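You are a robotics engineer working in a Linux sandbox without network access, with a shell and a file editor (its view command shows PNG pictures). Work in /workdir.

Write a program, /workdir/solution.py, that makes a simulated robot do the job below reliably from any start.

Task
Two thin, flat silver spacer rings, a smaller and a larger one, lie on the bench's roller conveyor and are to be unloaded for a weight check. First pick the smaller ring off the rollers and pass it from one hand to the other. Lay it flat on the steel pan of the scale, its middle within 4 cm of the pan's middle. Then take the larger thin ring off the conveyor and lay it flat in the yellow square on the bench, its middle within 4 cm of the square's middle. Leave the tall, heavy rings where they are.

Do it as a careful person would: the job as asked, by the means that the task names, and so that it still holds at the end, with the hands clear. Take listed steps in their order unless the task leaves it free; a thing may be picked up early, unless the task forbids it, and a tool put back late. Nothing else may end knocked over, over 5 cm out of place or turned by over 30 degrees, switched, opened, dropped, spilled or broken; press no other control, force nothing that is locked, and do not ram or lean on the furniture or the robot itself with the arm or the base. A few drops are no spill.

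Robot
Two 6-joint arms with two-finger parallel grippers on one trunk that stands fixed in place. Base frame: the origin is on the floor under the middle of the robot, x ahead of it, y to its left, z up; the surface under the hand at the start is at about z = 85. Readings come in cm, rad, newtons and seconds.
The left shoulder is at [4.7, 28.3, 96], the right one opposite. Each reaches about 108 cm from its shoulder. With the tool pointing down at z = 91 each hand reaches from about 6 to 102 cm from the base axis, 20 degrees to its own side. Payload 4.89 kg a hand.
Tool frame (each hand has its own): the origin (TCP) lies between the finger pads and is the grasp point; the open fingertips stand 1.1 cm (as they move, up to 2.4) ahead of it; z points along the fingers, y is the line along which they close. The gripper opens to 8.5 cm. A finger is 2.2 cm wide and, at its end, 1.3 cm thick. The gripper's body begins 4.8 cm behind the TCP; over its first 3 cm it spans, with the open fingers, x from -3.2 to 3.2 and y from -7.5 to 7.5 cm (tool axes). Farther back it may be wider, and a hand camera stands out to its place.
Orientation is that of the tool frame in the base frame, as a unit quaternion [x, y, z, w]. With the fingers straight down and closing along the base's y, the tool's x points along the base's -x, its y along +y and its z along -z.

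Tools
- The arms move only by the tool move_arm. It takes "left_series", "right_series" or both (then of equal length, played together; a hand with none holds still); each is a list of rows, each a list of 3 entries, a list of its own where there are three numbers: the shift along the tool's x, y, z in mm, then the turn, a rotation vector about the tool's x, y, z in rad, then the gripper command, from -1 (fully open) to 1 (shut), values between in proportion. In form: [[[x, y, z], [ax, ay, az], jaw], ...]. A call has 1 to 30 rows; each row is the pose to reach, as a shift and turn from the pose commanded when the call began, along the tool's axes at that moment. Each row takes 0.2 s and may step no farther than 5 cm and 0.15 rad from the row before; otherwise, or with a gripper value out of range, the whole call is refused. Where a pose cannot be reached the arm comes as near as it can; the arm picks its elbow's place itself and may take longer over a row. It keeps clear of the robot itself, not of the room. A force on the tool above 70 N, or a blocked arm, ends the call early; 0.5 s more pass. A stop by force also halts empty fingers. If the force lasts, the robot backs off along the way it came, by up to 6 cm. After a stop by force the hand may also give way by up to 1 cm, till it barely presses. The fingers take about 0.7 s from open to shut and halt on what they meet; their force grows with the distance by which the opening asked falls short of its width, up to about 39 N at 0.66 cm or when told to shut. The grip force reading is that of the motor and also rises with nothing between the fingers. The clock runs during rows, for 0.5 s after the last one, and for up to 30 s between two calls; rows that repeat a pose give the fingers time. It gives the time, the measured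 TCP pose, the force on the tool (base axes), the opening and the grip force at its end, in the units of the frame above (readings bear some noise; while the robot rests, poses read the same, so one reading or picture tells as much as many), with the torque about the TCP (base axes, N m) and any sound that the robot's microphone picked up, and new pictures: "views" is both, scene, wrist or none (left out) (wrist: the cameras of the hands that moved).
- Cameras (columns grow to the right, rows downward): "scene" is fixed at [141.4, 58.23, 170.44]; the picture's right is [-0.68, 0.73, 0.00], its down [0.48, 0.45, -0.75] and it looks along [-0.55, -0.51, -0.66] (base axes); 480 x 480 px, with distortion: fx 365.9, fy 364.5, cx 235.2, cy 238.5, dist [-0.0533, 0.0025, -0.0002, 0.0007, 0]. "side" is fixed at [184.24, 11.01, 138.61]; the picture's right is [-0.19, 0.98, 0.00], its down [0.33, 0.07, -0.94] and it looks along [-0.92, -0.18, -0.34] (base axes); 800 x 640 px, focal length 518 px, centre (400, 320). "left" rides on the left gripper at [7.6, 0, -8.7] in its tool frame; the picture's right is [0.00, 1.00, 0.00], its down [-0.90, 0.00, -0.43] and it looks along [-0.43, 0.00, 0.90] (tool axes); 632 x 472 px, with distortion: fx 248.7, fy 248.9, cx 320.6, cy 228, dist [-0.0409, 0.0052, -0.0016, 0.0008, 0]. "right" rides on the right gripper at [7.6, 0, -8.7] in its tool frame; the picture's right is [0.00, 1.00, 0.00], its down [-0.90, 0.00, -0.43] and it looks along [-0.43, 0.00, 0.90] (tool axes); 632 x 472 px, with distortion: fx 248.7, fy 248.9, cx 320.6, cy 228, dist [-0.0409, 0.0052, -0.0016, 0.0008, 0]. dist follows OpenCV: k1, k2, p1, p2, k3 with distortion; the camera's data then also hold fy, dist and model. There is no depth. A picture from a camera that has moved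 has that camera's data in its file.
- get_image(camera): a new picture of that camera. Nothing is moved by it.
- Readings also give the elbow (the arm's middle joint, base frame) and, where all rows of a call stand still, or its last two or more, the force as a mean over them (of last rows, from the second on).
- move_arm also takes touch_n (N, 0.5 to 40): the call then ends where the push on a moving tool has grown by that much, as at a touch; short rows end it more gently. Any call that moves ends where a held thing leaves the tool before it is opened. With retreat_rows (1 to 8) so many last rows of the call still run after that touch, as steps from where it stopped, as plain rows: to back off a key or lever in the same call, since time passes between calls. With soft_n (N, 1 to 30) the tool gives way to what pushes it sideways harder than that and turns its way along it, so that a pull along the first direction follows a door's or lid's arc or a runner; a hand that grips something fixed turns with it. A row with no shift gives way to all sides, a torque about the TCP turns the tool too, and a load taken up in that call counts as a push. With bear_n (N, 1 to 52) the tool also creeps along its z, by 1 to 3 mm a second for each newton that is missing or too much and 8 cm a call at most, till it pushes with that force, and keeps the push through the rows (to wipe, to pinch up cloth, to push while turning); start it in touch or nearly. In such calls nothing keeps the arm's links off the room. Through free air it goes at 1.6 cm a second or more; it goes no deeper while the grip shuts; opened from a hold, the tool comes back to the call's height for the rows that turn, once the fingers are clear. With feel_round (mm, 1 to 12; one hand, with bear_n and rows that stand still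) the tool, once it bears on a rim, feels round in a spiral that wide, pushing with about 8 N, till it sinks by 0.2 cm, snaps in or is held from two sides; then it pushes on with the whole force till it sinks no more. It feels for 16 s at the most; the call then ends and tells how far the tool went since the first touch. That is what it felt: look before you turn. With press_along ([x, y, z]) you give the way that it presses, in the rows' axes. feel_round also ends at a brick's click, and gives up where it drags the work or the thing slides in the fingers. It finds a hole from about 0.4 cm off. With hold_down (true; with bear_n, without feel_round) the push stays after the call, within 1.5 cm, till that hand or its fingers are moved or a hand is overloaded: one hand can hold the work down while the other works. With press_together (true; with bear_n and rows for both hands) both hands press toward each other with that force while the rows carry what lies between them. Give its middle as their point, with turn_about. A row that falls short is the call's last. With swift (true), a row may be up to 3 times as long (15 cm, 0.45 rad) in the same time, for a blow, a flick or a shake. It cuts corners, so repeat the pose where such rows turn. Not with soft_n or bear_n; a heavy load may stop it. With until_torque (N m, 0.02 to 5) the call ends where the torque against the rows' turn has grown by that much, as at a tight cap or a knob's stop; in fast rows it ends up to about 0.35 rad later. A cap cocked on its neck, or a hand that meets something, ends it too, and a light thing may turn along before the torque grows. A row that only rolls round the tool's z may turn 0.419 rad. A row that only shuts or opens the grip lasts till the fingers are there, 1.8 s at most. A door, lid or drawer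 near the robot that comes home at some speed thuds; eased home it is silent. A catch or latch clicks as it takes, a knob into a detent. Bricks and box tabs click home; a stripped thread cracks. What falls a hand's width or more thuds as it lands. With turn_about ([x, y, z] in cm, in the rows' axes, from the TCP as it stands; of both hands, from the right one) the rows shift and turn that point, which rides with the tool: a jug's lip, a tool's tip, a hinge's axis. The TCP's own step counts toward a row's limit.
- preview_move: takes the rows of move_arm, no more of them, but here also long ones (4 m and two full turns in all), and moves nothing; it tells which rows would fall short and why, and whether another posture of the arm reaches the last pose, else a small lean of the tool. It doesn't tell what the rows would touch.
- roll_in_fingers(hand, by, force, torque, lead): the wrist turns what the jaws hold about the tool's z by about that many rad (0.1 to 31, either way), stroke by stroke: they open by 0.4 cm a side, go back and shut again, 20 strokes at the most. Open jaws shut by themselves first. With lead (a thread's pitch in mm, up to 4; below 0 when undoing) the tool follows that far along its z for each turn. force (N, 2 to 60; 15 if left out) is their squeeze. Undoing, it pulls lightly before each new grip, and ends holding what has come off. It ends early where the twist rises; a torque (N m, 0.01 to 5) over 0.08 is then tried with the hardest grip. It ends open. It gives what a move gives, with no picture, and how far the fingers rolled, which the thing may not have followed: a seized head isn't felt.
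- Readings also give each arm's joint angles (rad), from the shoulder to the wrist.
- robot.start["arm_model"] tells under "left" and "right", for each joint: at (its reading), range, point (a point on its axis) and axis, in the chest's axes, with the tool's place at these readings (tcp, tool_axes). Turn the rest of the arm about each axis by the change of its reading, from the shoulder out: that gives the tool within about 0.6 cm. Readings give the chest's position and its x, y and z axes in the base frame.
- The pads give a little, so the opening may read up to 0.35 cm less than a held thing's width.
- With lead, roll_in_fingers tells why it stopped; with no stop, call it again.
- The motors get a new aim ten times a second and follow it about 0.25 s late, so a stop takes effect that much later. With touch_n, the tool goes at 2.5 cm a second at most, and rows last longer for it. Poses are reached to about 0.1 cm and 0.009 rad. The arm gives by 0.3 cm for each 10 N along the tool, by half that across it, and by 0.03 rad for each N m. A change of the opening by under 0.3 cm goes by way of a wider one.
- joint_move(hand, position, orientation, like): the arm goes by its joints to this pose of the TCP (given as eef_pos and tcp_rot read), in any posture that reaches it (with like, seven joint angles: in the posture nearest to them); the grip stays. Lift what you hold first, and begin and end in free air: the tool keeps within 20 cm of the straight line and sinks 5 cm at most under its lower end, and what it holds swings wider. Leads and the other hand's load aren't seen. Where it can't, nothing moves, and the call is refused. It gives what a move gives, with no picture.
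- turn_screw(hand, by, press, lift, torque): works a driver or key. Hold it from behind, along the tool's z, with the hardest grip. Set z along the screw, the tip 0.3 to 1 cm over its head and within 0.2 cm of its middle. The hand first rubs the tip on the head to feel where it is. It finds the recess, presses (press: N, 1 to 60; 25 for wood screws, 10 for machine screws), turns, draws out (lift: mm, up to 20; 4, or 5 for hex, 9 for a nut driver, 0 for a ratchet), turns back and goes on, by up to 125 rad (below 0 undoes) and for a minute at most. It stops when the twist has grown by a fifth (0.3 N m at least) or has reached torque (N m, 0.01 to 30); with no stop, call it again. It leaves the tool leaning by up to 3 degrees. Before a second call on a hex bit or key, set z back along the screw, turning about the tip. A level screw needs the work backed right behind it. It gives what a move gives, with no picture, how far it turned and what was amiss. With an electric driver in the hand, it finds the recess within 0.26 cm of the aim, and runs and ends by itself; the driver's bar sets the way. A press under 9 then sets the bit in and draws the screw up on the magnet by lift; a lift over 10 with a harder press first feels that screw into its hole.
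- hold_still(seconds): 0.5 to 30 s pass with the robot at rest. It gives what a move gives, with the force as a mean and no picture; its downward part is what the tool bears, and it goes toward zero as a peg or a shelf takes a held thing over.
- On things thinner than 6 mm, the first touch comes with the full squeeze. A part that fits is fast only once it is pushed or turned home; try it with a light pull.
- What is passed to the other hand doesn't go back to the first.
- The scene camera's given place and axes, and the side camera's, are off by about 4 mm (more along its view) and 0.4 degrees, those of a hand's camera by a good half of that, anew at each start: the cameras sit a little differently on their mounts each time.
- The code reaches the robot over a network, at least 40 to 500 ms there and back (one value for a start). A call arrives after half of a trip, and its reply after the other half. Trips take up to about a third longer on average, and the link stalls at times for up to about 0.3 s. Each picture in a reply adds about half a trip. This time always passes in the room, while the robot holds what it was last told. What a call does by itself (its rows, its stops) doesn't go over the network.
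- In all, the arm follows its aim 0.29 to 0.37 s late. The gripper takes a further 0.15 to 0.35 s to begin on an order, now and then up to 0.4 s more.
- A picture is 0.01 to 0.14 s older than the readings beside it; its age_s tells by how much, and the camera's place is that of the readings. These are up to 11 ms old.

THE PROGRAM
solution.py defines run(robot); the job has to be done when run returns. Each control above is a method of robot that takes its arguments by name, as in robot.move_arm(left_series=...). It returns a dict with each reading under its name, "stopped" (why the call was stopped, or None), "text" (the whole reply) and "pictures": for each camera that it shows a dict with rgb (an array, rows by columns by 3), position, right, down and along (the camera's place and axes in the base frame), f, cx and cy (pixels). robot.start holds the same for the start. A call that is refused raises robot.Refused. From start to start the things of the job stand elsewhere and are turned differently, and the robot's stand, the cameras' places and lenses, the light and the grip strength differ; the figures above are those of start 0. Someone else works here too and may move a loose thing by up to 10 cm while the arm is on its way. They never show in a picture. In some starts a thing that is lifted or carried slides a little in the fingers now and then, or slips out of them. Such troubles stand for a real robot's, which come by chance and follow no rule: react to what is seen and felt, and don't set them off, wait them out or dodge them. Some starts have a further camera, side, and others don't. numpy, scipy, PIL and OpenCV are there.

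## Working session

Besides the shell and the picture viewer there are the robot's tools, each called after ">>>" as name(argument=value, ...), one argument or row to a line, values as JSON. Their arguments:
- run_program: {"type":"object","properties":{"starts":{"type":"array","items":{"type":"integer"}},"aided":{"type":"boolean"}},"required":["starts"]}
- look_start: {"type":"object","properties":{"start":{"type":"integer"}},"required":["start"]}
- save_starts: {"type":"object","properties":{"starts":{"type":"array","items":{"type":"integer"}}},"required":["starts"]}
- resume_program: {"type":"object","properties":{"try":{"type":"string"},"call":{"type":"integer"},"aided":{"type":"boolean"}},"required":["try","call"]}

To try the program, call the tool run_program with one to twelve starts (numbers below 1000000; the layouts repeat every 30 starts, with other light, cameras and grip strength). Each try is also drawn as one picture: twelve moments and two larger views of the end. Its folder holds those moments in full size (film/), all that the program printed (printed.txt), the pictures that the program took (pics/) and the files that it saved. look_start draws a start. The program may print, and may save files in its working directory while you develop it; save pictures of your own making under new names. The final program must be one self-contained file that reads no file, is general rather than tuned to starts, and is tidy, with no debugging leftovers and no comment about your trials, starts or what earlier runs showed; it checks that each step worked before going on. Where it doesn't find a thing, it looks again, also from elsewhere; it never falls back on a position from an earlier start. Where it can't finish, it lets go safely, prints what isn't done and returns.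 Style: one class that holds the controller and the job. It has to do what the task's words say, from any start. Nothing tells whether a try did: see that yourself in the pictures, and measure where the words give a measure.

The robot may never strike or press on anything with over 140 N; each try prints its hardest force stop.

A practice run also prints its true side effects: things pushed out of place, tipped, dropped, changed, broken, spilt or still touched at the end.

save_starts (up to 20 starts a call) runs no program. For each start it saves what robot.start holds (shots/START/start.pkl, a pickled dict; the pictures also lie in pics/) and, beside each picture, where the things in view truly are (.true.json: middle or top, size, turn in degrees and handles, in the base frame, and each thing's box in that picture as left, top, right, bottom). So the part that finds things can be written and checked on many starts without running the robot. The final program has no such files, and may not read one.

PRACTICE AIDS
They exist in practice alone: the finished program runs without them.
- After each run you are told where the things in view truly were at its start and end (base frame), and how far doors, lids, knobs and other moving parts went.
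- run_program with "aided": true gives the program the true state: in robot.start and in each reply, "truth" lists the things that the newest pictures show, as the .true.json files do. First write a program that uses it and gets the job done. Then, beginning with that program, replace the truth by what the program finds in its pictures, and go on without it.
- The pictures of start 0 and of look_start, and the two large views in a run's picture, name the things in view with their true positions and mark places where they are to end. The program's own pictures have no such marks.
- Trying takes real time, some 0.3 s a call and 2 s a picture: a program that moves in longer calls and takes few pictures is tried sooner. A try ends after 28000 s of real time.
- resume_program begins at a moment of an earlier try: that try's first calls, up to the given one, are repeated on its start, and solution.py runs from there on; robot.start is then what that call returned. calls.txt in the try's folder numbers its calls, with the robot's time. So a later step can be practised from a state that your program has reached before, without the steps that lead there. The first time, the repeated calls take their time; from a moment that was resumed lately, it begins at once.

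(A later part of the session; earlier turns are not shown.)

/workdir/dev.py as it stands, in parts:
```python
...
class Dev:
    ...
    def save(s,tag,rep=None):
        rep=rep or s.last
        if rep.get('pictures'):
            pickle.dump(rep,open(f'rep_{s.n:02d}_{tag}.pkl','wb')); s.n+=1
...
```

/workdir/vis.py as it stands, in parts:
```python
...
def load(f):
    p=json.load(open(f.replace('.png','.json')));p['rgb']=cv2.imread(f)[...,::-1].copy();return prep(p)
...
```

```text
truly, at the start (base frame, cm): small spacer ring middle [89.3, 35.5, 91.4], turned 63.0 degrees; scale pan top [84.5, -43.5, 91.0], turned -90.0 degrees; large spacer ring middle [85.4, 57.7, 91.4], turned -100.0 degrees; yellow square top [79.0, -4.0, 85.0], turned -90.0 degrees; track start button middle [66.0, 18.7, 91.7], slid to -0.0 (shut 0.0, open 0.4); track stop button middle [71.5, 18.7, 91.7], slid to -0.0 (shut 0.0, open 0.4); track direction switch middle [78.5, 18.7, 92.3], turned to 0.0 degrees (shut 0.0, open 70.0); thirty-third bench conveyor roller middle [84.0, 34.1, 89.4], turned to -0.0 degrees (shut 0.0, open 360.0); thirty-fourth bench conveyor roller middle [84.0, 29.5, 89.4], turned to 0.0 degrees (shut 0.0, open 360.0); thirty-second bench conveyor roller middle [84.0, 38.7, 89.4], turned to -0.0 degrees (shut 0.0, open 360.0); thirty-first bench conveyor roller middle [84.0, 43.2, 89.4], turned to -0.0 degrees (shut 0.0, open 360.0); thirtieth bench conveyor roller middle [84.0, 47.8, 89.4], turned to -0.0 degrees (shut 0.0, open 360.0); track power switch middle [87.5, 18.7, 92.3], turned to 70.0 degrees (shut 0.0, open 70.0); twenty-ninth bench conveyor roller middle [84.0, 52.4, 89.4], turned to -0.0 degrees (shut 0.0, open 360.0); twenty-eighth bench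 conveyor roller middle [84.0, 57.0, 89.4], turned to 0.0 degrees (shut 0.0, open 360.0)
truly, at the end (base frame, cm): small spacer ring middle [84.4, -43.4, 91.4], turned 13.0 degrees; scale pan top [84.5, -43.5, 91.0], turned -90.0 degrees; large spacer ring middle [79.8, -3.8, 85.4], turned -138.0 degrees; yellow square top [79.0, -4.0, 85.0], turned -90.0 degrees; tare button middle [65.7, -51.0, 89.2], slid to -0.0 (shut 0.0, open 0.2); track start button middle [66.0, 18.7, 91.7], slid to -0.0 (shut 0.0, open 0.4); track stop button middle [71.5, 18.7, 91.7], slid to -0.0 (shut 0.0, open 0.4); thirty-first bench conveyor roller middle [84.0, 43.2, 89.4], turned to -0.0 degrees (shut 0.0, open 360.0); bench scale middle [82.3, -43.5, 88.0], turned -90.0 degrees; thirty-second bench conveyor roller middle [84.0, 38.7, 89.4], turned to -0.0 degrees (shut 0.0, open 360.0); thirtieth bench conveyor roller middle [84.0, 47.8, 89.4], turned to -0.0 degrees (shut 0.0, open 360.0); thirty-third bench conveyor roller middle [84.0, 34.1, 89.4], turned to -0.0 degrees (shut 0.0, open 360.0); track direction switch middle [78.5, 18.7, 92.3], turned to 0.0 degrees (shut 0.0, open 70.0); twenty-ninth bench conveyor roller middle [84.0, 52.4, 89.4], turned to -0.0 degrees (shut 0.0, open 360.0); thirty-fourth bench conveyor roller middle [84.0, 29.5, 89.4], turned to 0.0 degrees (shut 0.0, open 360.0); twenty-eighth bench conveyor roller middle [84.0, 57.0, 89.4], turned to 0.0 degrees (shut 0.0, open 360.0)
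truly, parts that move: track start button slides from 0 (shut) to 4 (open) mm: -0 at the start, -0 to -0 on the way, -0 at the end; track stop button slides from 0 (shut) to 4 (open) mm: -0 at the start, -0 to -0 on the way, -0 at the end; track direction switch turns from 0 (shut) to 70 (open) degrees: 0 at the start, 0 to 0 on the way, 0 at the end; thirty-third bench conveyor roller turns from 0 (shut) to 360 (open) degrees: -0 at the start, -0 to -0 on the way, -0 at the end; thirty-fourth bench conveyor roller turns from 0 (shut) to 360 (open) degrees: 0 at the start, 0 to 0 on the way, 0 at the end; thirty-second bench conveyor roller turns from 0 (shut) to 360 (open) degrees: -0 at the start, -0 to -0 on the way, -0 at the end; thirty-first bench conveyor roller turns from 0 (shut) to 360 (open) degrees: -0 at the start, -0 to -0 on the way, -0 at the end; thirtieth bench conveyor roller turns from 0 (shut) to 360 (open) degrees: -0 at the start, -0 to -0 on the way, -0 at the end
Both rings are in place.

start 1004: the program ran to its end; ended at 178 s after 84 calls; force stops 0; side effects: none; picture: runs/022_start1004/film.png
truly, at the start (base frame, cm): small spacer ring middle [89.2, 24.5, 91.4], turned -19.0 degrees; scale pan top [84.5, -53.5, 91.0], turned -90.0 degrees; large spacer ring middle [82.3, 42.1, 91.4], turned -7.0 degrees; yellow square top [79.0, -14.0, 85.0], turned -90.0 degrees; track start button middle [66.0, 8.7, 91.7], slid to -0.0 (shut 0.0, open 0.4); track stop button middle [71.5, 8.7, 91.7], slid to -0.0 (shut 0.0, open 0.4); track direction switch middle [78.5, 8.7, 92.3], turned to 0.0 degrees (shut 0.0, open 70.0); thirty-second bench conveyor roller middle [84.0, 28.6, 89.4], turned to -0.0 degrees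 (shut 0.0, open 360.0); thirty-third bench conveyor roller middle [84.0, 24.1, 89.4], turned to -0.0 degrees (shut 0.0, open 360.0); thirty-first bench conveyor roller middle [84.0, 33.2, 89.4], turned to -0.0 degrees (shut 0.0, open 360.0); thirty-fourth bench conveyor roller middle [84.0, 19.5, 89.4], turned to 0.0 degrees (shut 0.0, open 360.0); thirtieth bench conveyor roller middle [84.0, 37.8, 89.4], turned to 0.0 degrees (shut 0.0, open 360.0); twenty-ninth bench conveyor roller middle [84.0, 42.4, 89.4], turned to -0.5 degrees (shut 0.0, open 360.0); twenty-eighth bench conveyor roller middle [84.0, 46.9, 89.4], turned to 0.7 degrees (shut 0.0, open 360.0); tare button middle [65.7, -61.0, 89.2], slid to -0.0 (shut 0.0, open 0.2)
truly, at the end (base frame, cm): small spacer ring middle [84.5, -53.2, 91.4], turned -64.0 degrees; scale pan top [84.5, -53.5, 91.0], turned -90.0 degrees; large spacer ring middle [79.3, -13.8, 85.4], turned 14.0 degrees; yellow square top [79.0, -14.0, 85.0], turned -90.0 degrees; tare button middle [65.7, -61.0, 89.2], slid to -0.0 (shut 0.0, open 0.2); twenty-ninth bench conveyor roller middle [84.0, 42.4, 89.4], turned to -0.5 degrees (shut 0.0, open 360.0); thirtieth bench conveyor roller middle [84.0, 37.8, 89.4], turned to 0.0 degrees (shut 0.0, open 360.0); twenty-eighth bench conveyor roller middle [84.0, 46.9, 89.4], turned to 0.6 degrees (shut 0.0, open 360.0); thirty-first bench conveyor roller middle [84.0, 33.2, 89.4], turned to -0.0 degrees (shut 0.0, open 360.0); twenty-seventh bench conveyor roller middle [84.0, 51.5, 89.4], turned to 0.0 degrees (shut 0.0, open 360.0); bench scale middle [82.2, -53.5, 88.0], turned -90.0 degrees; thirty-second bench conveyor roller middle [84.0, 28.6, 89.4], turned to -0.0 degrees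 (shut 0.0, open 360.0); track start button middle [66.0, 8.7, 91.7], slid to -0.0 (shut 0.0, open 0.4); twenty-sixth bench conveyor roller middle [84.0, 56.1, 89.4], turned to 0.0 degrees (shut 0.0, open 360.0); thirty-third bench conveyor roller middle [84.0, 24.1, 89.4], turned to -0.0 degrees (shut 0.0, open 360.0); twenty-fifth bench conveyor roller middle [84.0, 60.7, 89.4], turned to 0.0 degrees (shut 0.0, open 360.0)
truly, parts that move: track start button slides from 0 (shut) to 4 (open) mm: -0 at the start, -0 to -0 on the way, -0 at the end; track stop button slides from 0 (shut) to 4 (open) mm: -0 at the start, -0 to -0 on the way, -0 at the end; track direction switch turns from 0 (shut) to 70 (open) degrees: 0 at the start, 0 to 0 on the way, 0 at the end; thirty-second bench conveyor roller turns from 0 (shut) to 360 (open) degrees: -0 at the start, -0 to -0 on the way, -0 at the end; thirty-third bench conveyor roller turns from 0 (shut) to 360 (open) degrees: -0 at the start, -0 to -0 on the way, -0 at the end; thirty-first bench conveyor roller turns from 0 (shut) to 360 (open) degrees: -0 at the start, -0 to -0 on the way, -0 at the end; thirty-fourth bench conveyor roller turns from 0 (shut) to 360 (open) degrees: 0 at the start, 0 to 0 on the way, 0 at the end; thirtieth bench conveyor roller turns from 0 (shut) to 360 (open) degrees: 0 at the start, 0 to 0 on the way, 0 at the end
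Both rings are in place.

start 1005: the program ran to its end; ended at 301 s after 155 calls; force stops 0; side effects: none; picture: runs/022_start1005/film.png
truly, at the start (base frame, cm): small spacer ring middle [89.0, 33.6, 91.4], turned -70.0 degrees; scale pan top [84.5, -43.5, 91.0], turned -90.0 degrees; large spacer ring middle [79.6, 57.4, 91.4], turned -78.0 degrees; yellow square top [79.0, -4.0, 85.0], turned -90.0 degrees; track start button middle [66.0, 18.7, 91.7], slid to -0.0 (shut 0.0, open 0.4); track stop button middle [71.5, 18.7, 91.7], slid to -0.0 (shut 0.0, open 0.4); tare button middle [65.7, -51.0, 89.2], slid to -0.0 (shut 0.0, open 0.2); bench scale middle [82.2, -43.5, 88.0], turned -90.0 degrees; track direction switch middle [78.5, 18.7, 92.3], turned to 0.0 degrees (shut 0.0, open 70.0); tool drawer middle [52.2, -32.0, 72.0], slid to 0.0 (shut 0.0, open 38.0); thirty-fourth bench conveyor roller middle [84.0, 29.5, 89.4], turned to 0.0 degrees (shut 0.0, open 360.0); thirty-third bench conveyor roller middle [84.0, 34.1, 89.4], turned to -0.0 degrees (shut 0.0, open 360.0)
truly, at the end (base frame, cm): small spacer ring middle [84.7, -43.4, 91.4], turned -136.0 degrees; scale pan top [84.5, -43.5, 91.0], turned -90.0 degrees; large spacer ring middle [79.3, -3.9, 85.4], turned -131.0 degrees; yellow square top [79.0, -4.0, 85.0], turned -90.0 degrees; tare button middle [65.7, -51.0, 89.2], slid to -0.0 (shut 0.0, open 0.2); track start button middle [66.0, 18.7, 91.7], slid to -0.0 (shut 0.0, open 0.4); track stop button middle [71.5, 18.7, 91.7], slid to -0.0 (shut 0.0, open 0.4); bench scale middle [82.2, -43.5, 88.0], turned -90.0 degrees; thirty-first bench conveyor roller middle [84.0, 43.2, 89.4], turned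 to -0.0 degrees (shut 0.0, open 360.0); thirty-second bench conveyor roller middle [84.0, 38.6, 89.4], turned to -0.0 degrees (shut 0.0, open 360.0); thirtieth bench conveyor roller middle [84.0, 47.8, 89.4], turned to -0.0 degrees (shut 0.0, open 360.0); thirty-third bench conveyor roller middle [84.0, 34.1, 89.4], turned to -0.0 degrees (shut 0.0, open 360.0); twenty-ninth bench conveyor roller middle [84.0, 52.4, 89.4], turned to -0.3 degrees (shut 0.0, open 360.0); track direction switch middle [78.5, 18.7, 92.3], turned to 0.0 degrees (shut 0.0, open 70.0); thirty-fourth bench conveyor roller middle [84.0, 29.5, 89.4], turned to 0.0 degrees (shut 0.0, open 360.0); twenty-eighth bench conveyor roller middle [84.0, 56.9, 89.4], turned to 0.2 degrees (shut 0.0, open 360.0)
truly, parts that move: track start button slides from 0 (shut) to 4 (open) mm: -0 at the start, -0 to -0 on the way, -0 at the end; track stop button slides from 0 (shut) to 4 (open) mm: -0 at the start, -0 to -0 on the way, -0 at the end; tare button slides from 0 (shut) to 2 (open) mm: -0 at the start, -0 to -0 on the way, -0 at the end; track direction switch turns from 0 (shut) to 70 (open) degrees: 0 at the start, 0 to 0 on the way, 0 at the end; tool drawer slides from 0 (shut) to 380 (open) mm: 0 at the start, 0 to 0 on the way, 0 at the end; thirty-fourth bench conveyor roller turns from 0 (shut) to 360 (open) degrees: 0 at the start, 0 to 0 on the way, 0 at the end; thirty-third bench conveyor roller turns from 0 (shut) to 360 (open) degrees: -0 at the start, -0 to -0 on the way, -0 at the end; track power switch turns from 0 (shut) to 70 (open) degrees: 70 at the start, 70 to 70 on the way, 70 at the end
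The small ring has slipped out of the left hand.
The small ring has slipped out of the right hand.
The large ring has slipped out of the left hand.
The large ring has slipped out of the left hand.
The large ring has slipped out of the left hand.
Both rings are in place.

start 1006: the program ran to its end; ended at 169 s after 84 calls; force stops 0; side effects: none; picture: runs/022_start1006/film.png
truly, at the start (base frame, cm): small spacer ring middle [80.8, 30.5, 91.4], turned 129.0 degrees; scale pan top [79.5, -48.5, 91.0], turned -90.0 degrees; large spacer ring middle [79.2, 53.0, 91.4], turned -35.0 degrees; yellow square top [74.0, -9.0, 85.0], turned -90.0 degrees; track start button middle [61.0, 13.7, 91.7], slid to -0.0 (shut 0.0, open 0.4); track stop button middle [66.5, 13.7, 91.7], slid to -0.0 (shut 0.0, open 0.4); track direction switch middle [73.5, 13.7, 92.3], turned to 0.0 degrees (shut 0.0, open 70.0); thirty-fourth bench conveyor roller middle [79.0, 24.5, 89.4], turned to 0.0 degrees (shut 0.0, open 360.0); thirty-third bench conveyor roller middle [79.0, 29.1, 89.4], turned to 0.1 degrees (shut 0.0, open 360.0); thirty-second bench conveyor roller middle [79.0, 33.6, 89.4], turned to -0.0 degrees (shut 0.0, open 360.0); thirty-first bench conveyor roller middle [79.0, 38.2, 89.4], turned to -0.0 degrees (shut 0.0, open 360.0); track power switch middle [82.5, 13.7, 92.3], turned to 70.0 degrees (shut 0.0, open 70.0); thirtieth bench conveyor roller middle [79.0, 42.8, 89.4], turned to -0.0 degrees (shut 0.0, open 360.0); twenty-ninth bench conveyor roller middle [79.0, 47.4, 89.4], turned to -0.0 degrees (shut 0.0, open 360.0); track emergency switch middle [92.0, 14.5, 93.9], slid to 0.0 (shut 0.0, open 0.8); twenty-eighth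 bench conveyor roller middle [79.0, 51.9, 89.4], turned to 0.0 degrees (shut 0.0, open 360.0)
truly, at the end (base frame, cm): small spacer ring middle [79.3, -48.1, 91.4], turned 94.0 degrees; scale pan top [79.5, -48.5, 91.0], turned -90.0 degrees; large spacer ring middle [73.9, -8.2, 85.4], turned -81.0 degrees; yellow square top [74.0, -9.0, 85.0], turned -90.0 degrees; tare button middle [60.7, -56.0, 89.2], slid to -0.0 (shut 0.0, open 0.2); thirtieth bench conveyor roller middle [79.0, 42.8, 89.4], turned to -0.0 degrees (shut 0.0, open 360.0); thirty-first bench conveyor roller middle [79.0, 38.2, 89.4], turned to -0.0 degrees (shut 0.0, open 360.0); twenty-ninth bench conveyor roller middle [79.0, 47.4, 89.4], turned to 0.0 degrees (shut 0.0, open 360.0); bench scale middle [77.2, -48.5, 88.0], turned -90.0 degrees; track start button middle [61.0, 13.7, 91.7], slid to -0.0 (shut 0.0, open 0.4); thirty-second bench conveyor roller middle [79.0, 33.6, 89.4], turned to 0.0 degrees (shut 0.0, open 360.0); twenty-eighth bench conveyor roller middle [79.0, 51.9, 89.4], turned to 0.0 degrees (shut 0.0, open 360.0); thirty-third bench conveyor roller middle [79.0, 29.1, 89.4], turned to 0.1 degrees (shut 0.0, open 360.0); track stop button middle [66.5, 13.7, 91.7], slid to -0.0 (shut 0.0, open 0.4); twenty-seventh bench conveyor roller middle [79.0, 56.5, 89.4], turned to 0.0 degrees (shut 0.0, open 360.0); thirty-fourth bench conveyor roller middle [79.0, 24.5, 89.4], turned to 0.2 degrees (shut 0.0, open 360.0)
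truly, parts that move: track start button slides from 0 (shut) to 4 (open) mm: -0 at the start, -0 to -0 on the way, -0 at the end; track stop button slides from 0 (shut) to 4 (open) mm: -0 at the start, -0 to -0 on the way, -0 at the end; track direction switch turns from 0 (shut) to 70 (open) degrees: 0 at the start, 0 to 0 on the way, 0 at the end; thirty-fourth bench conveyor roller turns from 0 (shut) to 360 (open) degrees: 0 at the start, 0 to 0.2 on the way, 0.2 at the end; thirty-third bench conveyor roller turns from 0 (shut) to 360 (open) degrees: 0.1 at the start, 0.1 to 0.1 on the way, 0.1 at the end; thirty-second bench conveyor roller turns from 0 (shut) to 360 (open) degrees: -0 at the start, -0 to -0 on the way, 0 at the end; thirty-first bench conveyor roller turns from 0 (shut) to 360 (open) degrees: -0 at the start, -0 to -0 on the way, -0 at the end; track power switch turns from 0 (shut) to 70 (open) degrees: 70 at the start, 70 to 70 on the way, 70 at the end
Both rings are in place.

start 1007: the program ran to its end; ended at 163 s after 82 calls; force stops 0; side effects: none; picture: runs/022_start1007/film.png
truly, at the start (base frame, cm): small spacer ring middle [75.0, 58.4, 91.4], turned -126.0 degrees; scale pan top [84.5, -43.5, 91.0], turned -90.0 degrees; large spacer ring middle [93.3, 56.2, 91.4], turned -92.0 degrees; yellow square top [79.0, -4.0, 85.0], turned -90.0 degrees; track start button middle [66.0, 18.7, 91.7], slid to -0.0 (shut 0.0, open 0.4); track stop button middle [71.5, 18.7, 91.7], slid to -0.0 (shut 0.0, open 0.4); track direction switch middle [78.5, 18.7, 92.3], turned to 0.0 degrees (shut 0.0, open 70.0); thirty-third bench conveyor roller middle [84.0, 34.1, 89.4], turned to -0.0 degrees (shut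 0.0, open 360.0); thirty-fourth bench conveyor roller middle [84.0, 29.5, 89.4], turned to 0.0 degrees (shut 0.0, open 360.0); thirty-second bench conveyor roller middle [84.0, 38.6, 89.4], turned to -0.0 degrees (shut 0.0, open 360.0); thirty-first bench conveyor roller middle [84.0, 43.2, 89.4], turned to -0.0 degrees (shut 0.0, open 360.0); thirtieth bench conveyor roller middle [84.0, 47.8, 89.4], turned to -0.0 degrees (shut 0.0, open 360.0); track power switch middle [87.5, 18.7, 92.3], turned to 70.0 degrees (shut 0.0, open 70.0); twenty-ninth bench conveyor roller middle [84.0, 52.4, 89.4], turned to 0.0 degrees (shut 0.0, open 360.0); twenty-eighth bench conveyor roller middle [84.0, 56.9, 89.4], turned to -0.0 degrees (shut 0.0, open 360.0); track emergency switch middle [97.0, 19.5, 93.9], slid to 0.0 (shut 0.0, open 0.8)
truly, at the end (base frame, cm): small spacer ring middle [84.7, -43.5, 91.4], turned 175.0 degrees; scale pan top [84.5, -43.5, 91.0], turned -90.0 degrees; large spacer ring middle [79.3, -4.2, 85.4], turned -129.0 degrees; yellow square top [79.0, -4.0, 85.0], turned -90.0 degrees; tare button middle [65.7, -51.0, 89.2], slid to -0.0 (shut 0.0, open 0.2); track start button middle [66.0, 18.7, 91.7], slid to -0.0 (shut 0.0, open 0.4); track stop button middle [71.5, 18.7, 91.7], slid to -0.0 (shut 0.0, open 0.4); bench scale middle [82.2, -43.5, 88.0], turned -90.0 degrees; thirty-first bench conveyor roller middle [84.0, 43.2, 89.4], turned to -0.0 degrees (shut 0.0, open 360.0); thirty-second bench conveyor roller middle [84.0, 38.6, 89.4], turned to -0.0 degrees (shut 0.0, open 360.0); thirtieth bench conveyor roller middle [84.0, 47.8, 89.4], turned to -0.0 degrees (shut 0.0, open 360.0); thirty-third bench conveyor roller middle [84.0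, 34.1, 89.4], turned to -0.0 degrees (shut 0.0, open 360.0); track direction switch middle [78.5, 18.7, 92.3], turned to 0.0 degrees (shut 0.0, open 70.0); twenty-ninth bench conveyor roller middle [84.0, 52.4, 89.4], turned to -0.0 degrees (shut 0.0, open 360.0); thirty-fourth bench conveyor roller middle [84.0, 29.5, 89.4], turned to 0.0 degrees (shut 0.0, open 360.0); twenty-eighth bench conveyor roller middle [84.0, 56.9, 89.4], turned to -0.0 degrees (shut 0.0, open 360.0)
truly, parts that move: track start button slides from 0 (shut) to 4 (open) mm: -0 at the start, -0 to -0 on the way, -0 at the end; track stop button slides from 0 (shut) to 4 (open) mm: -0 at the start, -0 to -0 on the way, -0 at the end; track direction switch turns from 0 (shut) to 70 (open) degrees: 0 at the start, 0 to 0 on the way, 0 at the end; thirty-third bench conveyor roller turns from 0 (shut) to 360 (open) degrees: -0 at the start, -0 to -0 on the way, -0 at the end; thirty-fourth bench conveyor roller turns from 0 (shut) to 360 (open) degrees: 0 at the start, 0 to 0 on the way, 0 at the end; thirty-second bench conveyor roller turns from 0 (shut) to 360 (open) degrees: -0 at the start, -0 to -0 on the way, -0 at the end; thirty-first bench conveyor roller turns from 0 (shut) to 360 (open) degrees: -0 at the start, -0 to -0 on the way, -0 at the end; thirtieth bench conveyor roller turns from 0 (shut) to 360 (open) degrees: -0 at the start, -0 to -0 on the way, -0 at the end
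Both rings are in place.

start 1008: the program ran to its end; ended at 156 s after 84 calls; force stops 0; side effects: none; picture: runs/022_start1008/film.png
truly, at the start (base frame, cm): small spacer ring middle [88.4, 33.1, 91.4], turned 105.0 degrees; scale pan top [79.5, -43.5, 91.0], turned -90.0 degrees; large spacer ring middle [76.7, 57.6, 91.4], turned -106.0 degrees; yellow square top [74.0, -4.0, 85.0], turned -90.0 degrees; track start button middle [61.0, 18.7, 91.7], slid to -0.0 (shut 0.0, open 0.4); thirty-second bench conveyor roller middle [79.0, 38.7, 89.4], turned to 0.0 degrees (shut 0.0, open 360.0); track stop button middle [66.5, 18.7, 91.7], slid to -0.0 (shut 0.0, open 0.4); thirty-third bench conveyor roller middle [79.0, 34.1, 89.4], turned to -0.0 degrees (shut 0.0, open 360.0); thirty-first bench conveyor roller middle [79.0, 43.2, 89.4], turned to -0.0 degrees (shut 0.0, open 360.0); thirty-fourth bench conveyor roller middle [79.0, 29.5, 89.4], turned to 0.0 degrees (shut 0.0, open 360.0); track direction switch middle [73.5, 18.7, 92.3], turned to 0.0 degrees (shut 0.0, open 70.0); thirtieth bench conveyor roller middle [79.0, 47.8, 89.4], turned to -0.0 degrees (shut 0.0, open 360.0); twenty-ninth bench conveyor roller middle [79.0, 52.4, 89.4], turned to 0.0 degrees (shut 0.0, open 360.0); twenty-eighth bench conveyor roller middle [79.0, 57.0, 89.4], turned to 0.0 degrees (shut 0.0, open 360.0); track power switch middle [82.5, 18.7, 92.3], turned to 70.0 degrees (shut 0.0, open 70.0); twenty-seventh bench conveyor roller middle [79.0, 61.5, 89.4], turned to -0.0 degrees (shut 0.0, open 360.0)
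truly, at the end (base frame, cm): small spacer ring middle [79.7, -43.4, 91.4], turned 64.0 degrees; scale pan top [79.5, -43.5, 91.0], turned -90.0 degrees; large spacer ring middle [74.6, -4.4, 85.4], turned -153.0 degrees; yellow square top [74.0, -4.0, 85.0], turned -90.0 degrees; tare button middle [60.7, -51.0, 89.2], slid to -0.0 (shut 0.0, open 0.2); track start button middle [61.0, 18.7, 91.7], slid to -0.0 (shut 0.0, open 0.4); track stop button middle [66.5, 18.7, 91.7], slid to -0.0 (shut 0.0, open 0.4); thirty-first bench conveyor roller middle [79.0, 43.2, 89.4], turned to -0.0 degrees (shut 0.0, open 360.0); thirty-second bench conveyor roller middle [79.0, 38.7, 89.4], turned to -0.0 degrees (shut 0.0, open 360.0); bench scale middle [77.3, -43.5, 88.0], turned -90.0 degrees; thirtieth bench conveyor roller middle [79.0, 47.8, 89.4], turned to -0.0 degrees (shut 0.0, open 360.0); thirty-third bench conveyor roller middle [79.0, 34.1, 89.4], turned to -0.0 degrees (shut 0.0, open 360.0); twenty-ninth bench conveyor roller middle [79.0, 52.4, 89.4], turned to 0.0 degrees (shut 0.0, open 360.0); track direction switch middle [73.5, 18.7, 92.3], turned to 0.0 degrees (shut 0.0, open 70.0); thirty-fourth bench conveyor roller middle [79.0, 29.5, 89.4], turned to 0.0 degrees (shut 0.0, open 360.0); twenty-eighth bench conveyor roller middle [79.0, 57.0, 89.4], turned to 0.0 degrees (shut 0.0, open 360.0)
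truly, parts that move: track start button slides from 0 (shut) to 4 (open) mm: -0 at the start, -0 to -0 on the way, -0 at the end; thirty-second bench conveyor roller turns from 0 (shut) to 360 (open) degrees: 0 at the start, 0 to 0 on the way, -0 at the end; track stop button slides from 0 (shut) to 4 (open) mm: -0 at the start, -0 to -0 on the way, -0 at the end; thirty-third bench conveyor roller turns from 0 (shut) to 360 (open) degrees: -0 at the start, -0 to -0 on the way, -0 at the end; thirty-first bench conveyor roller turns from 0 (shut) to 360 (open) degrees: -0 at the start, -0 to -0 on the way, -0 at the end; thirty-fourth bench conveyor roller turns from 0 (shut) to 360 (open) degrees: 0 at the start, 0 to 0 on the way, 0 at the end; track direction switch turns from 0 (shut) to 70 (open) degrees: 0 at the start, 0 to 0 on the way, 0 at the end; thirtieth bench conveyor roller turns from 0 (shut) to 360 (open) degrees: -0 at the start, -0 to -0 on the way, -0 at the end
Both rings are in place.

start 1009: the program ran to its end; ended at 156 s after 84 calls; force stops 0; side effects: none; picture: runs/022_start1009/film.png
truly, at the start (base frame, cm): small spacer ring middle [83.2, 28.5, 91.4], turned 97.0 degrees; scale pan top [79.5, -48.5, 91.0], turned -90.0 degrees; large spacer ring middle [81.9, 53.1, 91.4], turned 116.0 degrees; yellow square top [74.0, -9.0, 85.0], turned -90.0 degrees; track start button middle [61.0, 13.7, 91.7], slid to -0.0 (shut 0.0, open 0.4); track stop button middle [66.5, 13.7, 91.7], slid to -0.0 (shut 0.0, open 0.4); track direction switch middle [73.5, 13.7, 92.3], turned to 0.0 degrees (shut 0.0, open 70.0); thirty-fourth bench conveyor roller middle [79.0, 24.5, 89.4], turned to -0.0 degrees (shut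 0.0, open 360.0); thirty-third bench conveyor roller middle [79.0, 29.1, 89.4], turned to -0.0 degrees (shut 0.0, open 360.0); thirty-second bench conveyor roller middle [79.0, 33.6, 89.4], turned to -0.0 degrees (shut 0.0, open 360.0); thirty-first bench conveyor roller middle [79.0, 38.2, 89.4], turned to -0.0 degrees (shut 0.0, open 360.0); track power switch middle [82.5, 13.7, 92.3], turned to 70.0 degrees (shut 0.0, open 70.0); thirtieth bench conveyor roller middle [79.0, 42.8, 89.4], turned to -0.0 degrees (shut 0.0, open 360.0); twenty-ninth bench conveyor roller middle [79.0, 47.4, 89.4], turned to -0.0 degrees (shut 0.0, open 360.0)
truly, at the end (base frame, cm): small spacer ring middle [79.6, -48.7, 91.4], turned 67.0 degrees; scale pan top [79.5, -48.5, 91.0], turned -90.0 degrees; large spacer ring middle [74.8, -8.5, 85.4], turned 69.0 degrees; yellow square top [74.0, -9.0, 85.0], turned -90.0 degrees; tare button middle [60.7, -56.0, 89.2], slid to -0.0 (shut 0.0, open 0.2); thirtieth bench conveyor roller middle [79.0, 42.8, 89.4], turned to -0.0 degrees (shut 0.0, open 360.0); thirty-first bench conveyor roller middle [79.0, 38.2, 89.4], turned to -0.0 degrees (shut 0.0, open 360.0); twenty-ninth bench conveyor roller middle [79.0, 47.4, 89.4], turned to 0.0 degrees (shut 0.0, open 360.0); bench scale middle [77.2, -48.5, 88.0], turned -90.0 degrees; track start button middle [61.0, 13.7, 91.7], slid to -0.0 (shut 0.0, open 0.4); thirty-second bench conveyor roller middle [79.0, 33.6, 89.4], turned to 0.0 degrees (shut 0.0, open 360.0); twenty-eighth bench conveyor roller middle [79.0, 51.9, 89.4], turned to -0.0 degrees (shut 0.0, open 360.0); thirty-third bench conveyor roller middle [79.0, 29.1, 89.4], turned to 0.0 degrees (shut 0.0, open 360.0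); track stop button middle [66.5, 13.7, 91.7], slid to -0.0 (shut 0.0, open 0.4); twenty-seventh bench conveyor roller middle [79.0, 56.5, 89.4], turned to 0.0 degrees (shut 0.0, open 360.0); thirty-fourth bench conveyor roller middle [79.0, 24.5, 89.4], turned to 0.0 degrees (shut 0.0, open 360.0)
truly, parts that move: track start button slides from 0 (shut) to 4 (open) mm: -0 at the start, -0 to -0 on the way, -0 at the end; track stop button slides from 0 (shut) to 4 (open) mm: -0 at the start, -0 to -0 on the way, -0 at the end; track direction switch turns from 0 (shut) to 70 (open) degrees: 0 at the start, 0 to 0 on the way, 0 at the end; thirty-fourth bench conveyor roller turns from 0 (shut) to 360 (open) degrees: -0 at the start, -0 to -0 on the way, 0 at the end; thirty-third bench conveyor roller turns from 0 (shut) to 360 (open) degrees: -0 at the start, -0 to -0 on the way, 0 at the end; thirty-second bench conveyor roller turns from 0 (shut) to 360 (open) degrees: -0 at the start, -0 to -0 on the way, 0 at the end; thirty-first bench conveyor roller turns from 0 (shut) to 360 (open) degrees: -0 at the start, -0 to -0 on the way, -0 at the end; track power switch turns from 0 (shut) to 70 (open) degrees: 70 at the start, 70 to 70 on the way, 70 at the end
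Both rings are in place.

start 1010: the program ran to its end; ended at 181 s after 82 calls; force stops 0; side effects: none; picture: runs/022_start1010/film.png
truly, at the start (base frame, cm): small spacer ring middle [92.6, 38.8, 91.4], turned 62.0 degrees; scale pan top [84.5, -48.5, 91.0], turned -90.0 degrees; large spacer ring middle [75.0, 53.1, 91.4], turned 83.0 degrees; yellow square top [79.0, -9.0, 85.0], turned -90.0 degrees; track start button middle [66.0, 13.7, 91.7], slid to -0.0 (shut 0.0, open 0.4); track stop button middle [71.5, 13.7, 91.7], slid to -0.0 (shut 0.0, open 0.4); track direction switch middle [78.5, 13.7, 92.3], turned to 0.0 degrees (shut 0.0, open 70.0); thirty-third bench conveyor roller middle [84.0, 29.1, 89.4], turned to -0.0 degrees (shut 0.0, open 360.0); thirty-fourth bench conveyor roller middle [84.0, 24.5, 89.4], turned to 0.0 degrees (shut 0.0, open 360.0); thirty-second bench conveyor roller middle [84.0, 33.6, 89.4], turned to -0.0 degrees (shut 0.0, open 360.0)
truly, at the end (base frame, cm): small spacer ring middle [84.5, -48.2, 91.4], turned 21.0 degrees; scale pan top [84.5, -48.5, 91.0], turned -90.0 degrees; large spacer ring middle [79.2, -8.3, 85.4], turned 73.0 degrees; yellow square top [79.0, -9.0, 85.0], turned -90.0 degrees; tare button middle [65.7, -56.0, 89.2], slid to -0.0 (shut 0.0, open 0.2); track start button middle [66.0, 13.7, 91.7], slid to -0.0 (shut 0.0, open 0.4); thirtieth bench conveyor roller middle [84.0, 42.8, 89.4], turned to -5.7 degrees (shut 0.0, open 360.0); thirty-first bench conveyor roller middle [84.0, 38.2, 89.4], turned to 0.0 degrees (shut 0.0, open 360.0); twenty-ninth bench conveyor roller middle [84.0, 47.4, 89.4], turned to -0.0 degrees (shut 0.0, open 360.0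); bench scale middle [82.2, -48.5, 88.0], turned -90.0 degrees; track stop button middle [71.5, 13.7, 91.7], slid to -0.0 (shut 0.0, open 0.4); thirty-second bench conveyor roller middle [84.0, 33.6, 89.4], turned to -0.0 degrees (shut 0.0, open 360.0); twenty-eighth bench conveyor roller middle [84.0, 51.9, 89.4], turned to -0.0 degrees (shut 0.0, open 360.0); thirty-third bench conveyor roller middle [84.0, 29.1, 89.4], turned to -0.0 degrees (shut 0.0, open 360.0); twenty-seventh bench conveyor roller middle [84.0, 56.5, 89.4], turned to -0.0 degrees (shut 0.0, open 360.0); thirty-fourth bench conveyor roller middle [84.0, 24.5, 89.4], turned to 0.0 degrees (shut 0.0, open 360.0)
truly, parts that move: track start button slides from 0 (shut) to 4 (open) mm: -0 at the start, -0 to -0 on the way, -0 at the end; track stop button slides from 0 (shut) to 4 (open) mm: -0 at the start, -0 to -0 on the way, -0 at the end; track direction switch turns from 0 (shut) to 70 (open) degrees: 0 at the start, 0 to 0 on the way, 0 at the end; thirty-third bench conveyor roller turns from 0 (shut) to 360 (open) degrees: -0 at the start, -0 to -0 on the way, -0 at the end; thirty-fourth bench conveyor roller turns from 0 (shut) to 360 (open) degrees: 0 at the start, 0 to 0 on the way, 0 at the end; thirty-second bench conveyor roller turns from 0 (shut) to 360 (open) degrees: -0 at the start, -0 to -0 on the way, -0 at the end; track power switch turns from 0 (shut) to 70 (open) degrees: 70 at the start, 70 to 70 on the way, 70 at the end; track emergency switch slides from 0 (shut) to 8 (open) mm: 0 at the start, 0 to 0 on the way, 0 at the end
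Both rings are in place.

start 1011: the program ran to its end; ended at 172 s after 96 calls; force stops 0; side effects: none; picture: runs/022_start1011/film.png
truly, at the start (base frame, cm): small spacer ring middle [74.2, 29.4, 91.4], turned 61.0 degrees; scale pan top [84.5, -48.5, 91.0], turned -90.0 degrees; large spacer ring middle [93.3, 43.3, 91.4], turned -10.0 degrees; yellow square top [79.0, -9.0, 85.0], turned -90.0 degrees; track start button middle [66.0, 13.7, 91.7], slid to -0.0 (shut 0.0, open 0.4); track stop button middle [71.5, 13.7, 91.7], slid to -0.0 (shut 0.0, open 0.4); track direction switch middle [78.5, 13.7, 92.3], turned to 0.0 degrees (shut 0.0, open 70.0); thirty-fourth bench conveyor roller middle [84.0, 24.5, 89.4], turned to 0.0 degrees (shut 0.0, open 360.0); thirty-third bench conveyor roller middle [84.0, 29.1, 89.4], turned to -0.0 degrees (shut 0.0, open 360.0); thirty-second bench conveyor roller middle [84.0, 33.6, 89.4], turned to -0.0 degrees (shut 0.0, open 360.0); thirty-first bench conveyor roller middle [84.0, 38.2, 89.4], turned to -0.0 degrees (shut 0.0, open 360.0); track power switch middle [87.5, 13.7, 92.3], turned to 70.0 degrees (shut 0.0, open 70.0); thirtieth bench conveyor roller middle [84.0, 42.8, 89.4], turned to -0.0 degrees (shut 0.0, open 360.0); twenty-ninth bench conveyor roller middle [84.0, 47.4, 89.4], turned to -0.0 degrees (shut 0.0, open 360.0)
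truly, at the end (base frame, cm): small spacer ring middle [84.1, -48.1, 91.4], turned 7.0 degrees; scale pan top [84.5, -48.5, 91.0], turned -90.0 degrees; large spacer ring middle [79.4, -8.7, 85.4], turned -44.0 degrees; yellow square top [79.0, -9.0, 85.0], turned -90.0 degrees; tare button middle [65.7, -56.0, 89.2], slid to -0.0 (shut 0.0, open 0.2); track start button middle [66.0, 13.7, 91.7], slid to -0.0 (shut 0.0, open 0.4); thirtieth bench conveyor roller middle [84.0, 42.8, 89.4], turned to 0.0 degrees (shut 0.0, open 360.0); thirty-first bench conveyor roller middle [84.0, 38.2, 89.4], turned to -0.0 degrees (shut 0.0, open 360.0); twenty-ninth bench conveyor roller middle [84.0, 47.4, 89.4], turned to -0.1 degrees (shut 0.0, open 360.0); track stop button middle [71.5, 13.7, 91.7], slid to -0.0 (shut 0.0, open 0.4); bench scale middle [82.2, -48.5, 88.0], turned -90.0 degrees; thirty-second bench conveyor roller middle [84.0, 33.6, 89.4], turned to -8.4 degrees (shut 0.0, open 360.0); twenty-eighth bench conveyor roller middle [84.0, 51.9, 89.4], turned to 0.0 degrees (shut 0.0, open 360.0); thirty-third bench conveyor roller middle [84.0, 29.1, 89.4], turned to -0.0 degrees (shut 0.0, open 360.0); twenty-seventh bench conveyor roller middle [84.0, 56.5, 89.4], turned to 0.0 degrees (shut 0.0, open 360.0); thirty-fourth bench conveyor roller middle [84.0, 24.5, 89.4], turned to -0.0 degrees (shut 0.0, open 360.0)
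truly, parts that move: track start button slides from 0 (shut) to 4 (open) mm: -0 at the start, -0 to -0 on the way, -0 at the end; track stop button slides from 0 (shut) to 4 (open) mm: -0 at the start, -0 to -0 on the way, -0 at the end; track direction switch turns from 0 (shut) to 70 (open) degrees: 0 at the start, 0 to 0 on the way, 0 at the end; thirty-fourth bench conveyor roller turns from 0 (shut) to 360 (open) degrees: 0 at the start, 0 to 0 on the way, -0 at the end; thirty-third bench conveyor roller turns from 0 (shut) to 360 (open) degrees: -0 at the start, -0 to -0 on the way, -0 at the end; thirty-second bench conveyor roller turns from 0 (shut) to 360 (open) degrees: -0 at the start, -8.4 to -0 on the way, -8.4 at the end; thirty-first bench conveyor roller turns from 0 (shut) to 360 (open) degrees: -0 at the start, -0 to -0 on the way, -0 at the end; track power switch turns from 0 (shut) to 70 (open) degrees: 70 at the start, 70 to 70 on the way, 70 at the end
The small ring has slipped out of the left hand.
Both rings are in place.
```

View /workdir/runs/022_start1005/film.png

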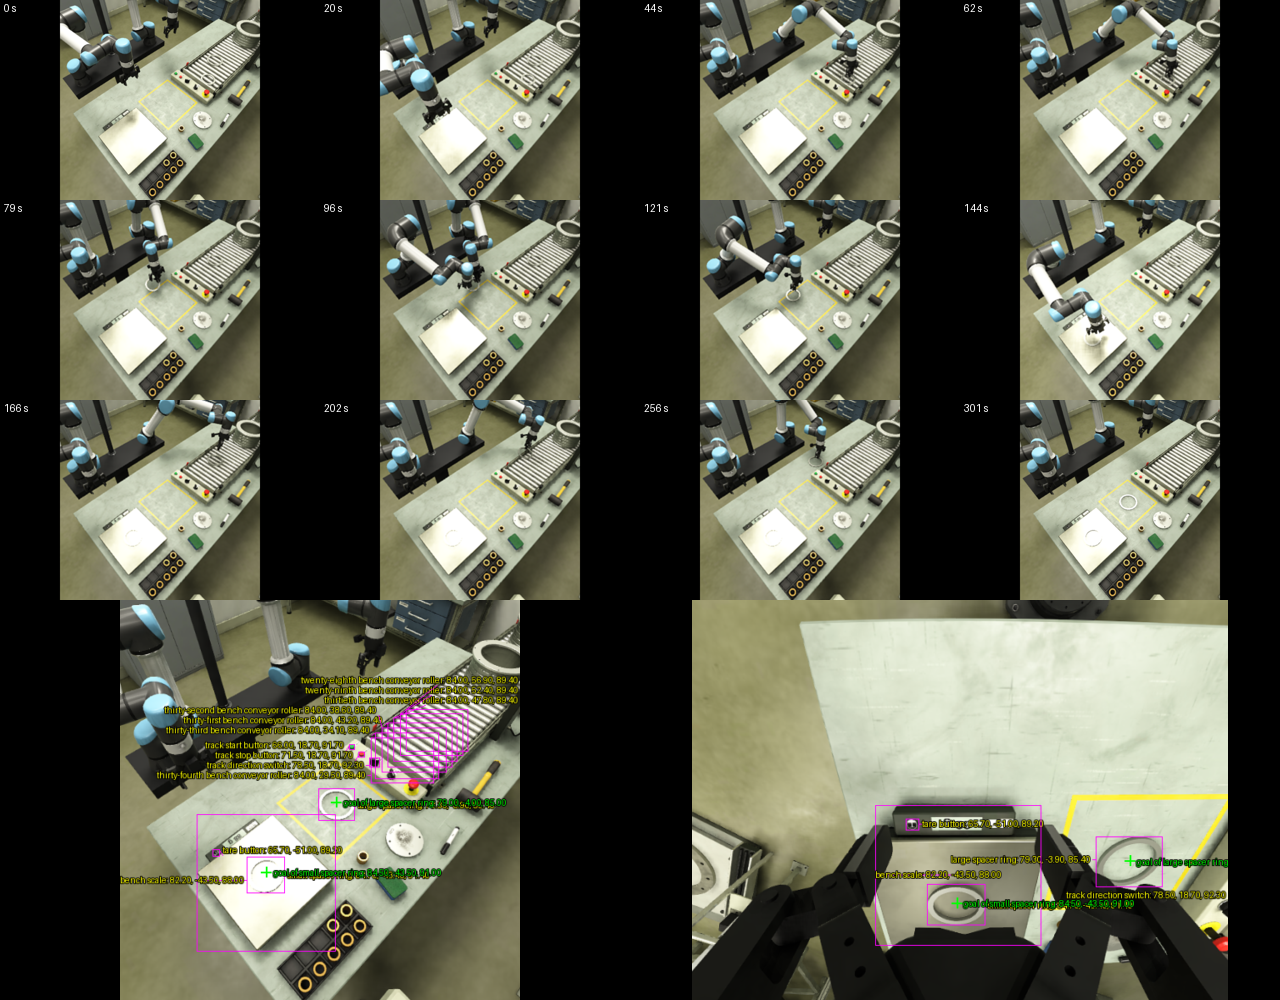

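```bash
cd /workdir && ls runs/022_start1005 runs/022_start1005/film; ls runs/022_start1005/pics | head -80; cut -c1-220 runs/022_start1005/calls.txt | sed -n 1,100p
python3 - <<'E'
import numpy as np
d={1000:((84.3,-53.2),(84.5,-53.5),(79.2,-13.8),(79,-14)),1001:((84.4,-43.4),(84.5,-43.5),(79.1,-3.6),(79,-4)),
1002:((79.2,-53.9),(79.5,-53.5),(74.7,-13.8),(74,-14)),1003:((84.4,-43.4),(84.5,-43.5),(79.8,-3.8),(79,-4)),
1004:((84.5,-53.2),(84.5,-53.5),(79.3,-13.8),(79,-14)),1005:((84.7,-43.4),(84.5,-43.5),(79.3,-3.9),(79,-4)),
1006:((79.3,-48.1),(79.5,-48.5),(73.9,-8.2),(74,-9)),1007:((84.7,-43.5),(84.5,-43.5),(79.3,-4.2),(79,-4)),
1008:((79.7,-43.4),(79.5,-43.5),(74.6,-4.4),(74,-4)),1009:((79.6,-48.7),(79.5,-48.5),(74.8,-8.5),(74,-9)),
1010:((84.5,-48.2),(84.5,-48.5),(79.2,-8.3),(79,-9)),1011:((84.1,-48.1),(84.5,-48.5),(79.4,-8.7),(79,-9))}
for k,v in d.items():
    v=np.array(v); print(k, round(np.linalg.norm(v[0]-v[1]),2), round(np.linalg.norm(v[2]-v[3]),2))
E
```

```text
runs/022_start1005:
calls.txt
film
film.png
pics
printed.txt
solution.py

runs/022_start1005/film:
00_0s.png
01_20s.png
02_44s.png
03_62s.png
04_79s.png
05_96s.png
06_121s.png
07_144s.png
08_166s.png
09_202s.png
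10_256s.png
11_301s.png
000_left.json
000_left.png
000_right.json
000_right.png
000_scene.json
000_scene.png
000_side.json
000_side.png
003_right.json
003_right.png
005_right.json
005_right.png
008_right.json
008_right.png
010_right.json
010_right.png
013_right.json
013_right.png
017_left.json
017_left.png
018_scene.json
018_scene.png
019_side.json
019_side.png
021_left.json
021_left.png
025_left.json
025_left.png
035_left.json
035_left.png
039_left.json
039_left.png
045_left.json
045_left.png
054_left.json
054_left.png
060_left.json
060_left.png
061_right.json
061_right.png
071_right.json
071_right.png
078_right.json
078_right.png
082_right.json
082_right.png
088_right.json
088_right.png
092_right.json
092_right.png
101_right.json
101_right.png
105_left.json
105_left.png
106_scene.json
106_scene.png
107_side.json
107_side.png
109_left.json
109_left.png
113_left.json
113_left.png
119_left.json
119_left.png
125_left.json
125_left.png
128_left.json
128_left.png
131_left.json
131_left.png
137_left.json
137_left.png
144_left.json
144_left.png
147_left.json
147_left.png
153_left.json
153_left.png
159_left.json
159_left.png
1 5.2 s move_arm
2 5.4 s get_image
3 8.6 s move_arm
4 8.8 s get_image
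5 12.2 s move_arm
6 12.4 s get_image
7 16.9 s move_arm
8 17.1 s get_image
9 20.3 s move_arm
10 20.4 s get_image
11 23.9 s move_arm
12 26.9 s move_arm
13 27.2 s get_image
14 27.5 s get_image
15 27.8 s get_image
16 32.0 s move_arm
17 32.2 s get_image
18 37.6 s move_arm
19 39.1 s move_arm
20 39.3 s get_image
21 41.6 s move_arm
22 43.5 s move_arm
23 45.5 s move_arm
24 47.2 s move_arm
25 48.1 s move_arm
26 49.5 s move_arm
27 51.2 s move_arm
28 51.4 s get_image
29 56.1 s move_arm
30 57.6 s move_arm
31 57.8 s get_image
32 60.1 s move_arm
33 62.0 s move_arm
34 63.9 s move_arm
35 65.5 s move_arm
36 65.7 s get_image
37 67.2 s move_arm
38 69.1 s move_arm
39 72.7 s move_arm
40 76.3 s move_arm
41 78.4 s move_arm
42 78.6 s get_image
43 82.9 s move_arm
44 83.9 s move_arm
45 89.1 s move_arm
46 89.3 s get_image
47 89.8 s get_image
48 91.9 s move_arm
49 93.7 s move_arm
50 95.8 s move_arm
51 97.9 s move_arm
52 99.9 s move_arm
53 101.4 s move_arm
54 104.7 s move_arm
55 104.8 s get_image
56 106.9 s move_arm
57 109.4 s move_arm
58 110.8 s move_arm
59 113.3 s move_arm
60 113.5 s get_image
61 118.8 s move_arm
62 120.6 s move_arm
63 120.7 s get_image
64 123.0 s move_arm
65 124.9 s move_arm
66 126.8 s move_arm
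67 128.4 s move_arm
68 128.6 s get_image
69 130.1 s move_arm
70 132.4 s move_arm
71 135.3 s move_arm
72 135.4 s get_image
73 137.3 s move_arm
74 140.0 s move_arm
75 141.8 s move_arm
76 143.7 s move_arm
77 145.2 s move_arm
78 147.3 s move_arm
79 147.5 s get_image
80 152.5 s move_arm
81 155.1 s move_arm
82 155.3 s get_image
83 155.6 s get_image
84 155.9 s get_image
85 160.2 s move_arm
86 160.3 s get_image
87 166.0 s move_arm
88 167.5 s move_arm
89 167.7 s get_image
90 170.0 s move_arm
91 171.9 s move_arm
92 173.9 s move_arm
93 175.6 s move_arm
94 175.8 s get_image
95 177.2 s move_arm
96 178.3 s move_arm
97 181.1 s move_arm
98 182.6 s move_arm
99 184.1 s move_arm
100 184.2 s get_image
1000 0.36 0.28
1001 0.14 0.41
1002 0.5 0.73
1003 0.14 0.82
1004 0.3 0.36
1005 0.22 0.32
1006 0.45 0.81
1007 0.2 0.36
1008 0.22 0.72
1009 0.22 0.94
1010 0.3 0.73
1011 0.57 0.5
```

```bash
cd /workdir && cat > montage_handover.py <<'E'
import glob, os, json, sys
from PIL import Image, ImageDraw
runs = sorted(glob.glob('runs/022_start*'))
W,H=316,236
sheet=Image.new('RGB',(4*W,6*H))
for i,r in enumerate(runs):
    pics=sorted(glob.glob(r+'/pics/*.png'))
    pics=[p for p in pics if not os.path.basename(p).startswith('000')]
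    names=[os.path.basename(p) for p in pics]
    first_left=next(k for k,n in enumerate(names) if 'left' in n)
    k=next(k for k,n in enumerate(names) if k>first_left and 'right' in n)
    k2=next(j for j,n in enumerate(names) if j>k and 'right' in n)
    for c,j in enumerate((k,k2)):
        im=Image.open(pics[j]).convert('RGB').resize((W,H))
        ImageDraw.Draw(im).text((4,4),r[-4:]+' '+names[j],fill=(255,0,0))
        sheet.paste(im,(((i%2)*2+c)*W,(i//2)*H))
    print(r,names[k],names[k2],json.load(open(pics[k2][:-3]+'json')).get('position'))
sheet.save('handover_sheet.png')
E
python3 montage_handover.py; cmp core.py solution.py && cmp solution.py runs/022_start1005/solution.py && echo same; grep -n "open(\|truth\|pickle\|import " solution.py
```

```text
runs/022_start1000 035_right.png 045_right.png [57.95, -19.4, 103.86]
runs/022_start1001 038_right.png 048_right.png [57.06, -8.93, 102.57]
runs/022_start1002 038_right.png 049_right.png [53.08, -19.1, 103.76]
runs/022_start1003 038_right.png 048_right.png [57.72, -8.52, 103.95]
runs/022_start1004 038_right.png 049_right.png [57.65, -18.8, 103.67]
runs/022_start1005 061_right.png 071_right.png [54.92, -8.15, 103.05]
runs/022_start1006 038_right.png 048_right.png [52.95, -13.82, 103.99]
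runs/022_start1007 036_right.png 046_right.png [57.61, -9.22, 103.92]
runs/022_start1008 038_right.png 048_right.png [52.97, -9.58, 103.96]
runs/022_start1009 038_right.png 048_right.png [53.17, -13.93, 103.8]
runs/022_start1010 038_right.png 049_right.png [57.8, -13.63, 103.96]
runs/022_start1011 054_right.png 064_right.png [57.51, -13.99, 103.76]
same
7:import itertools
8:from collections import namedtuple
9:from types import SimpleNamespace
11:import cv2
12:import numpy as np
13:from scipy import ndimage
14:from scipy.spatial.transform import Rotation
```

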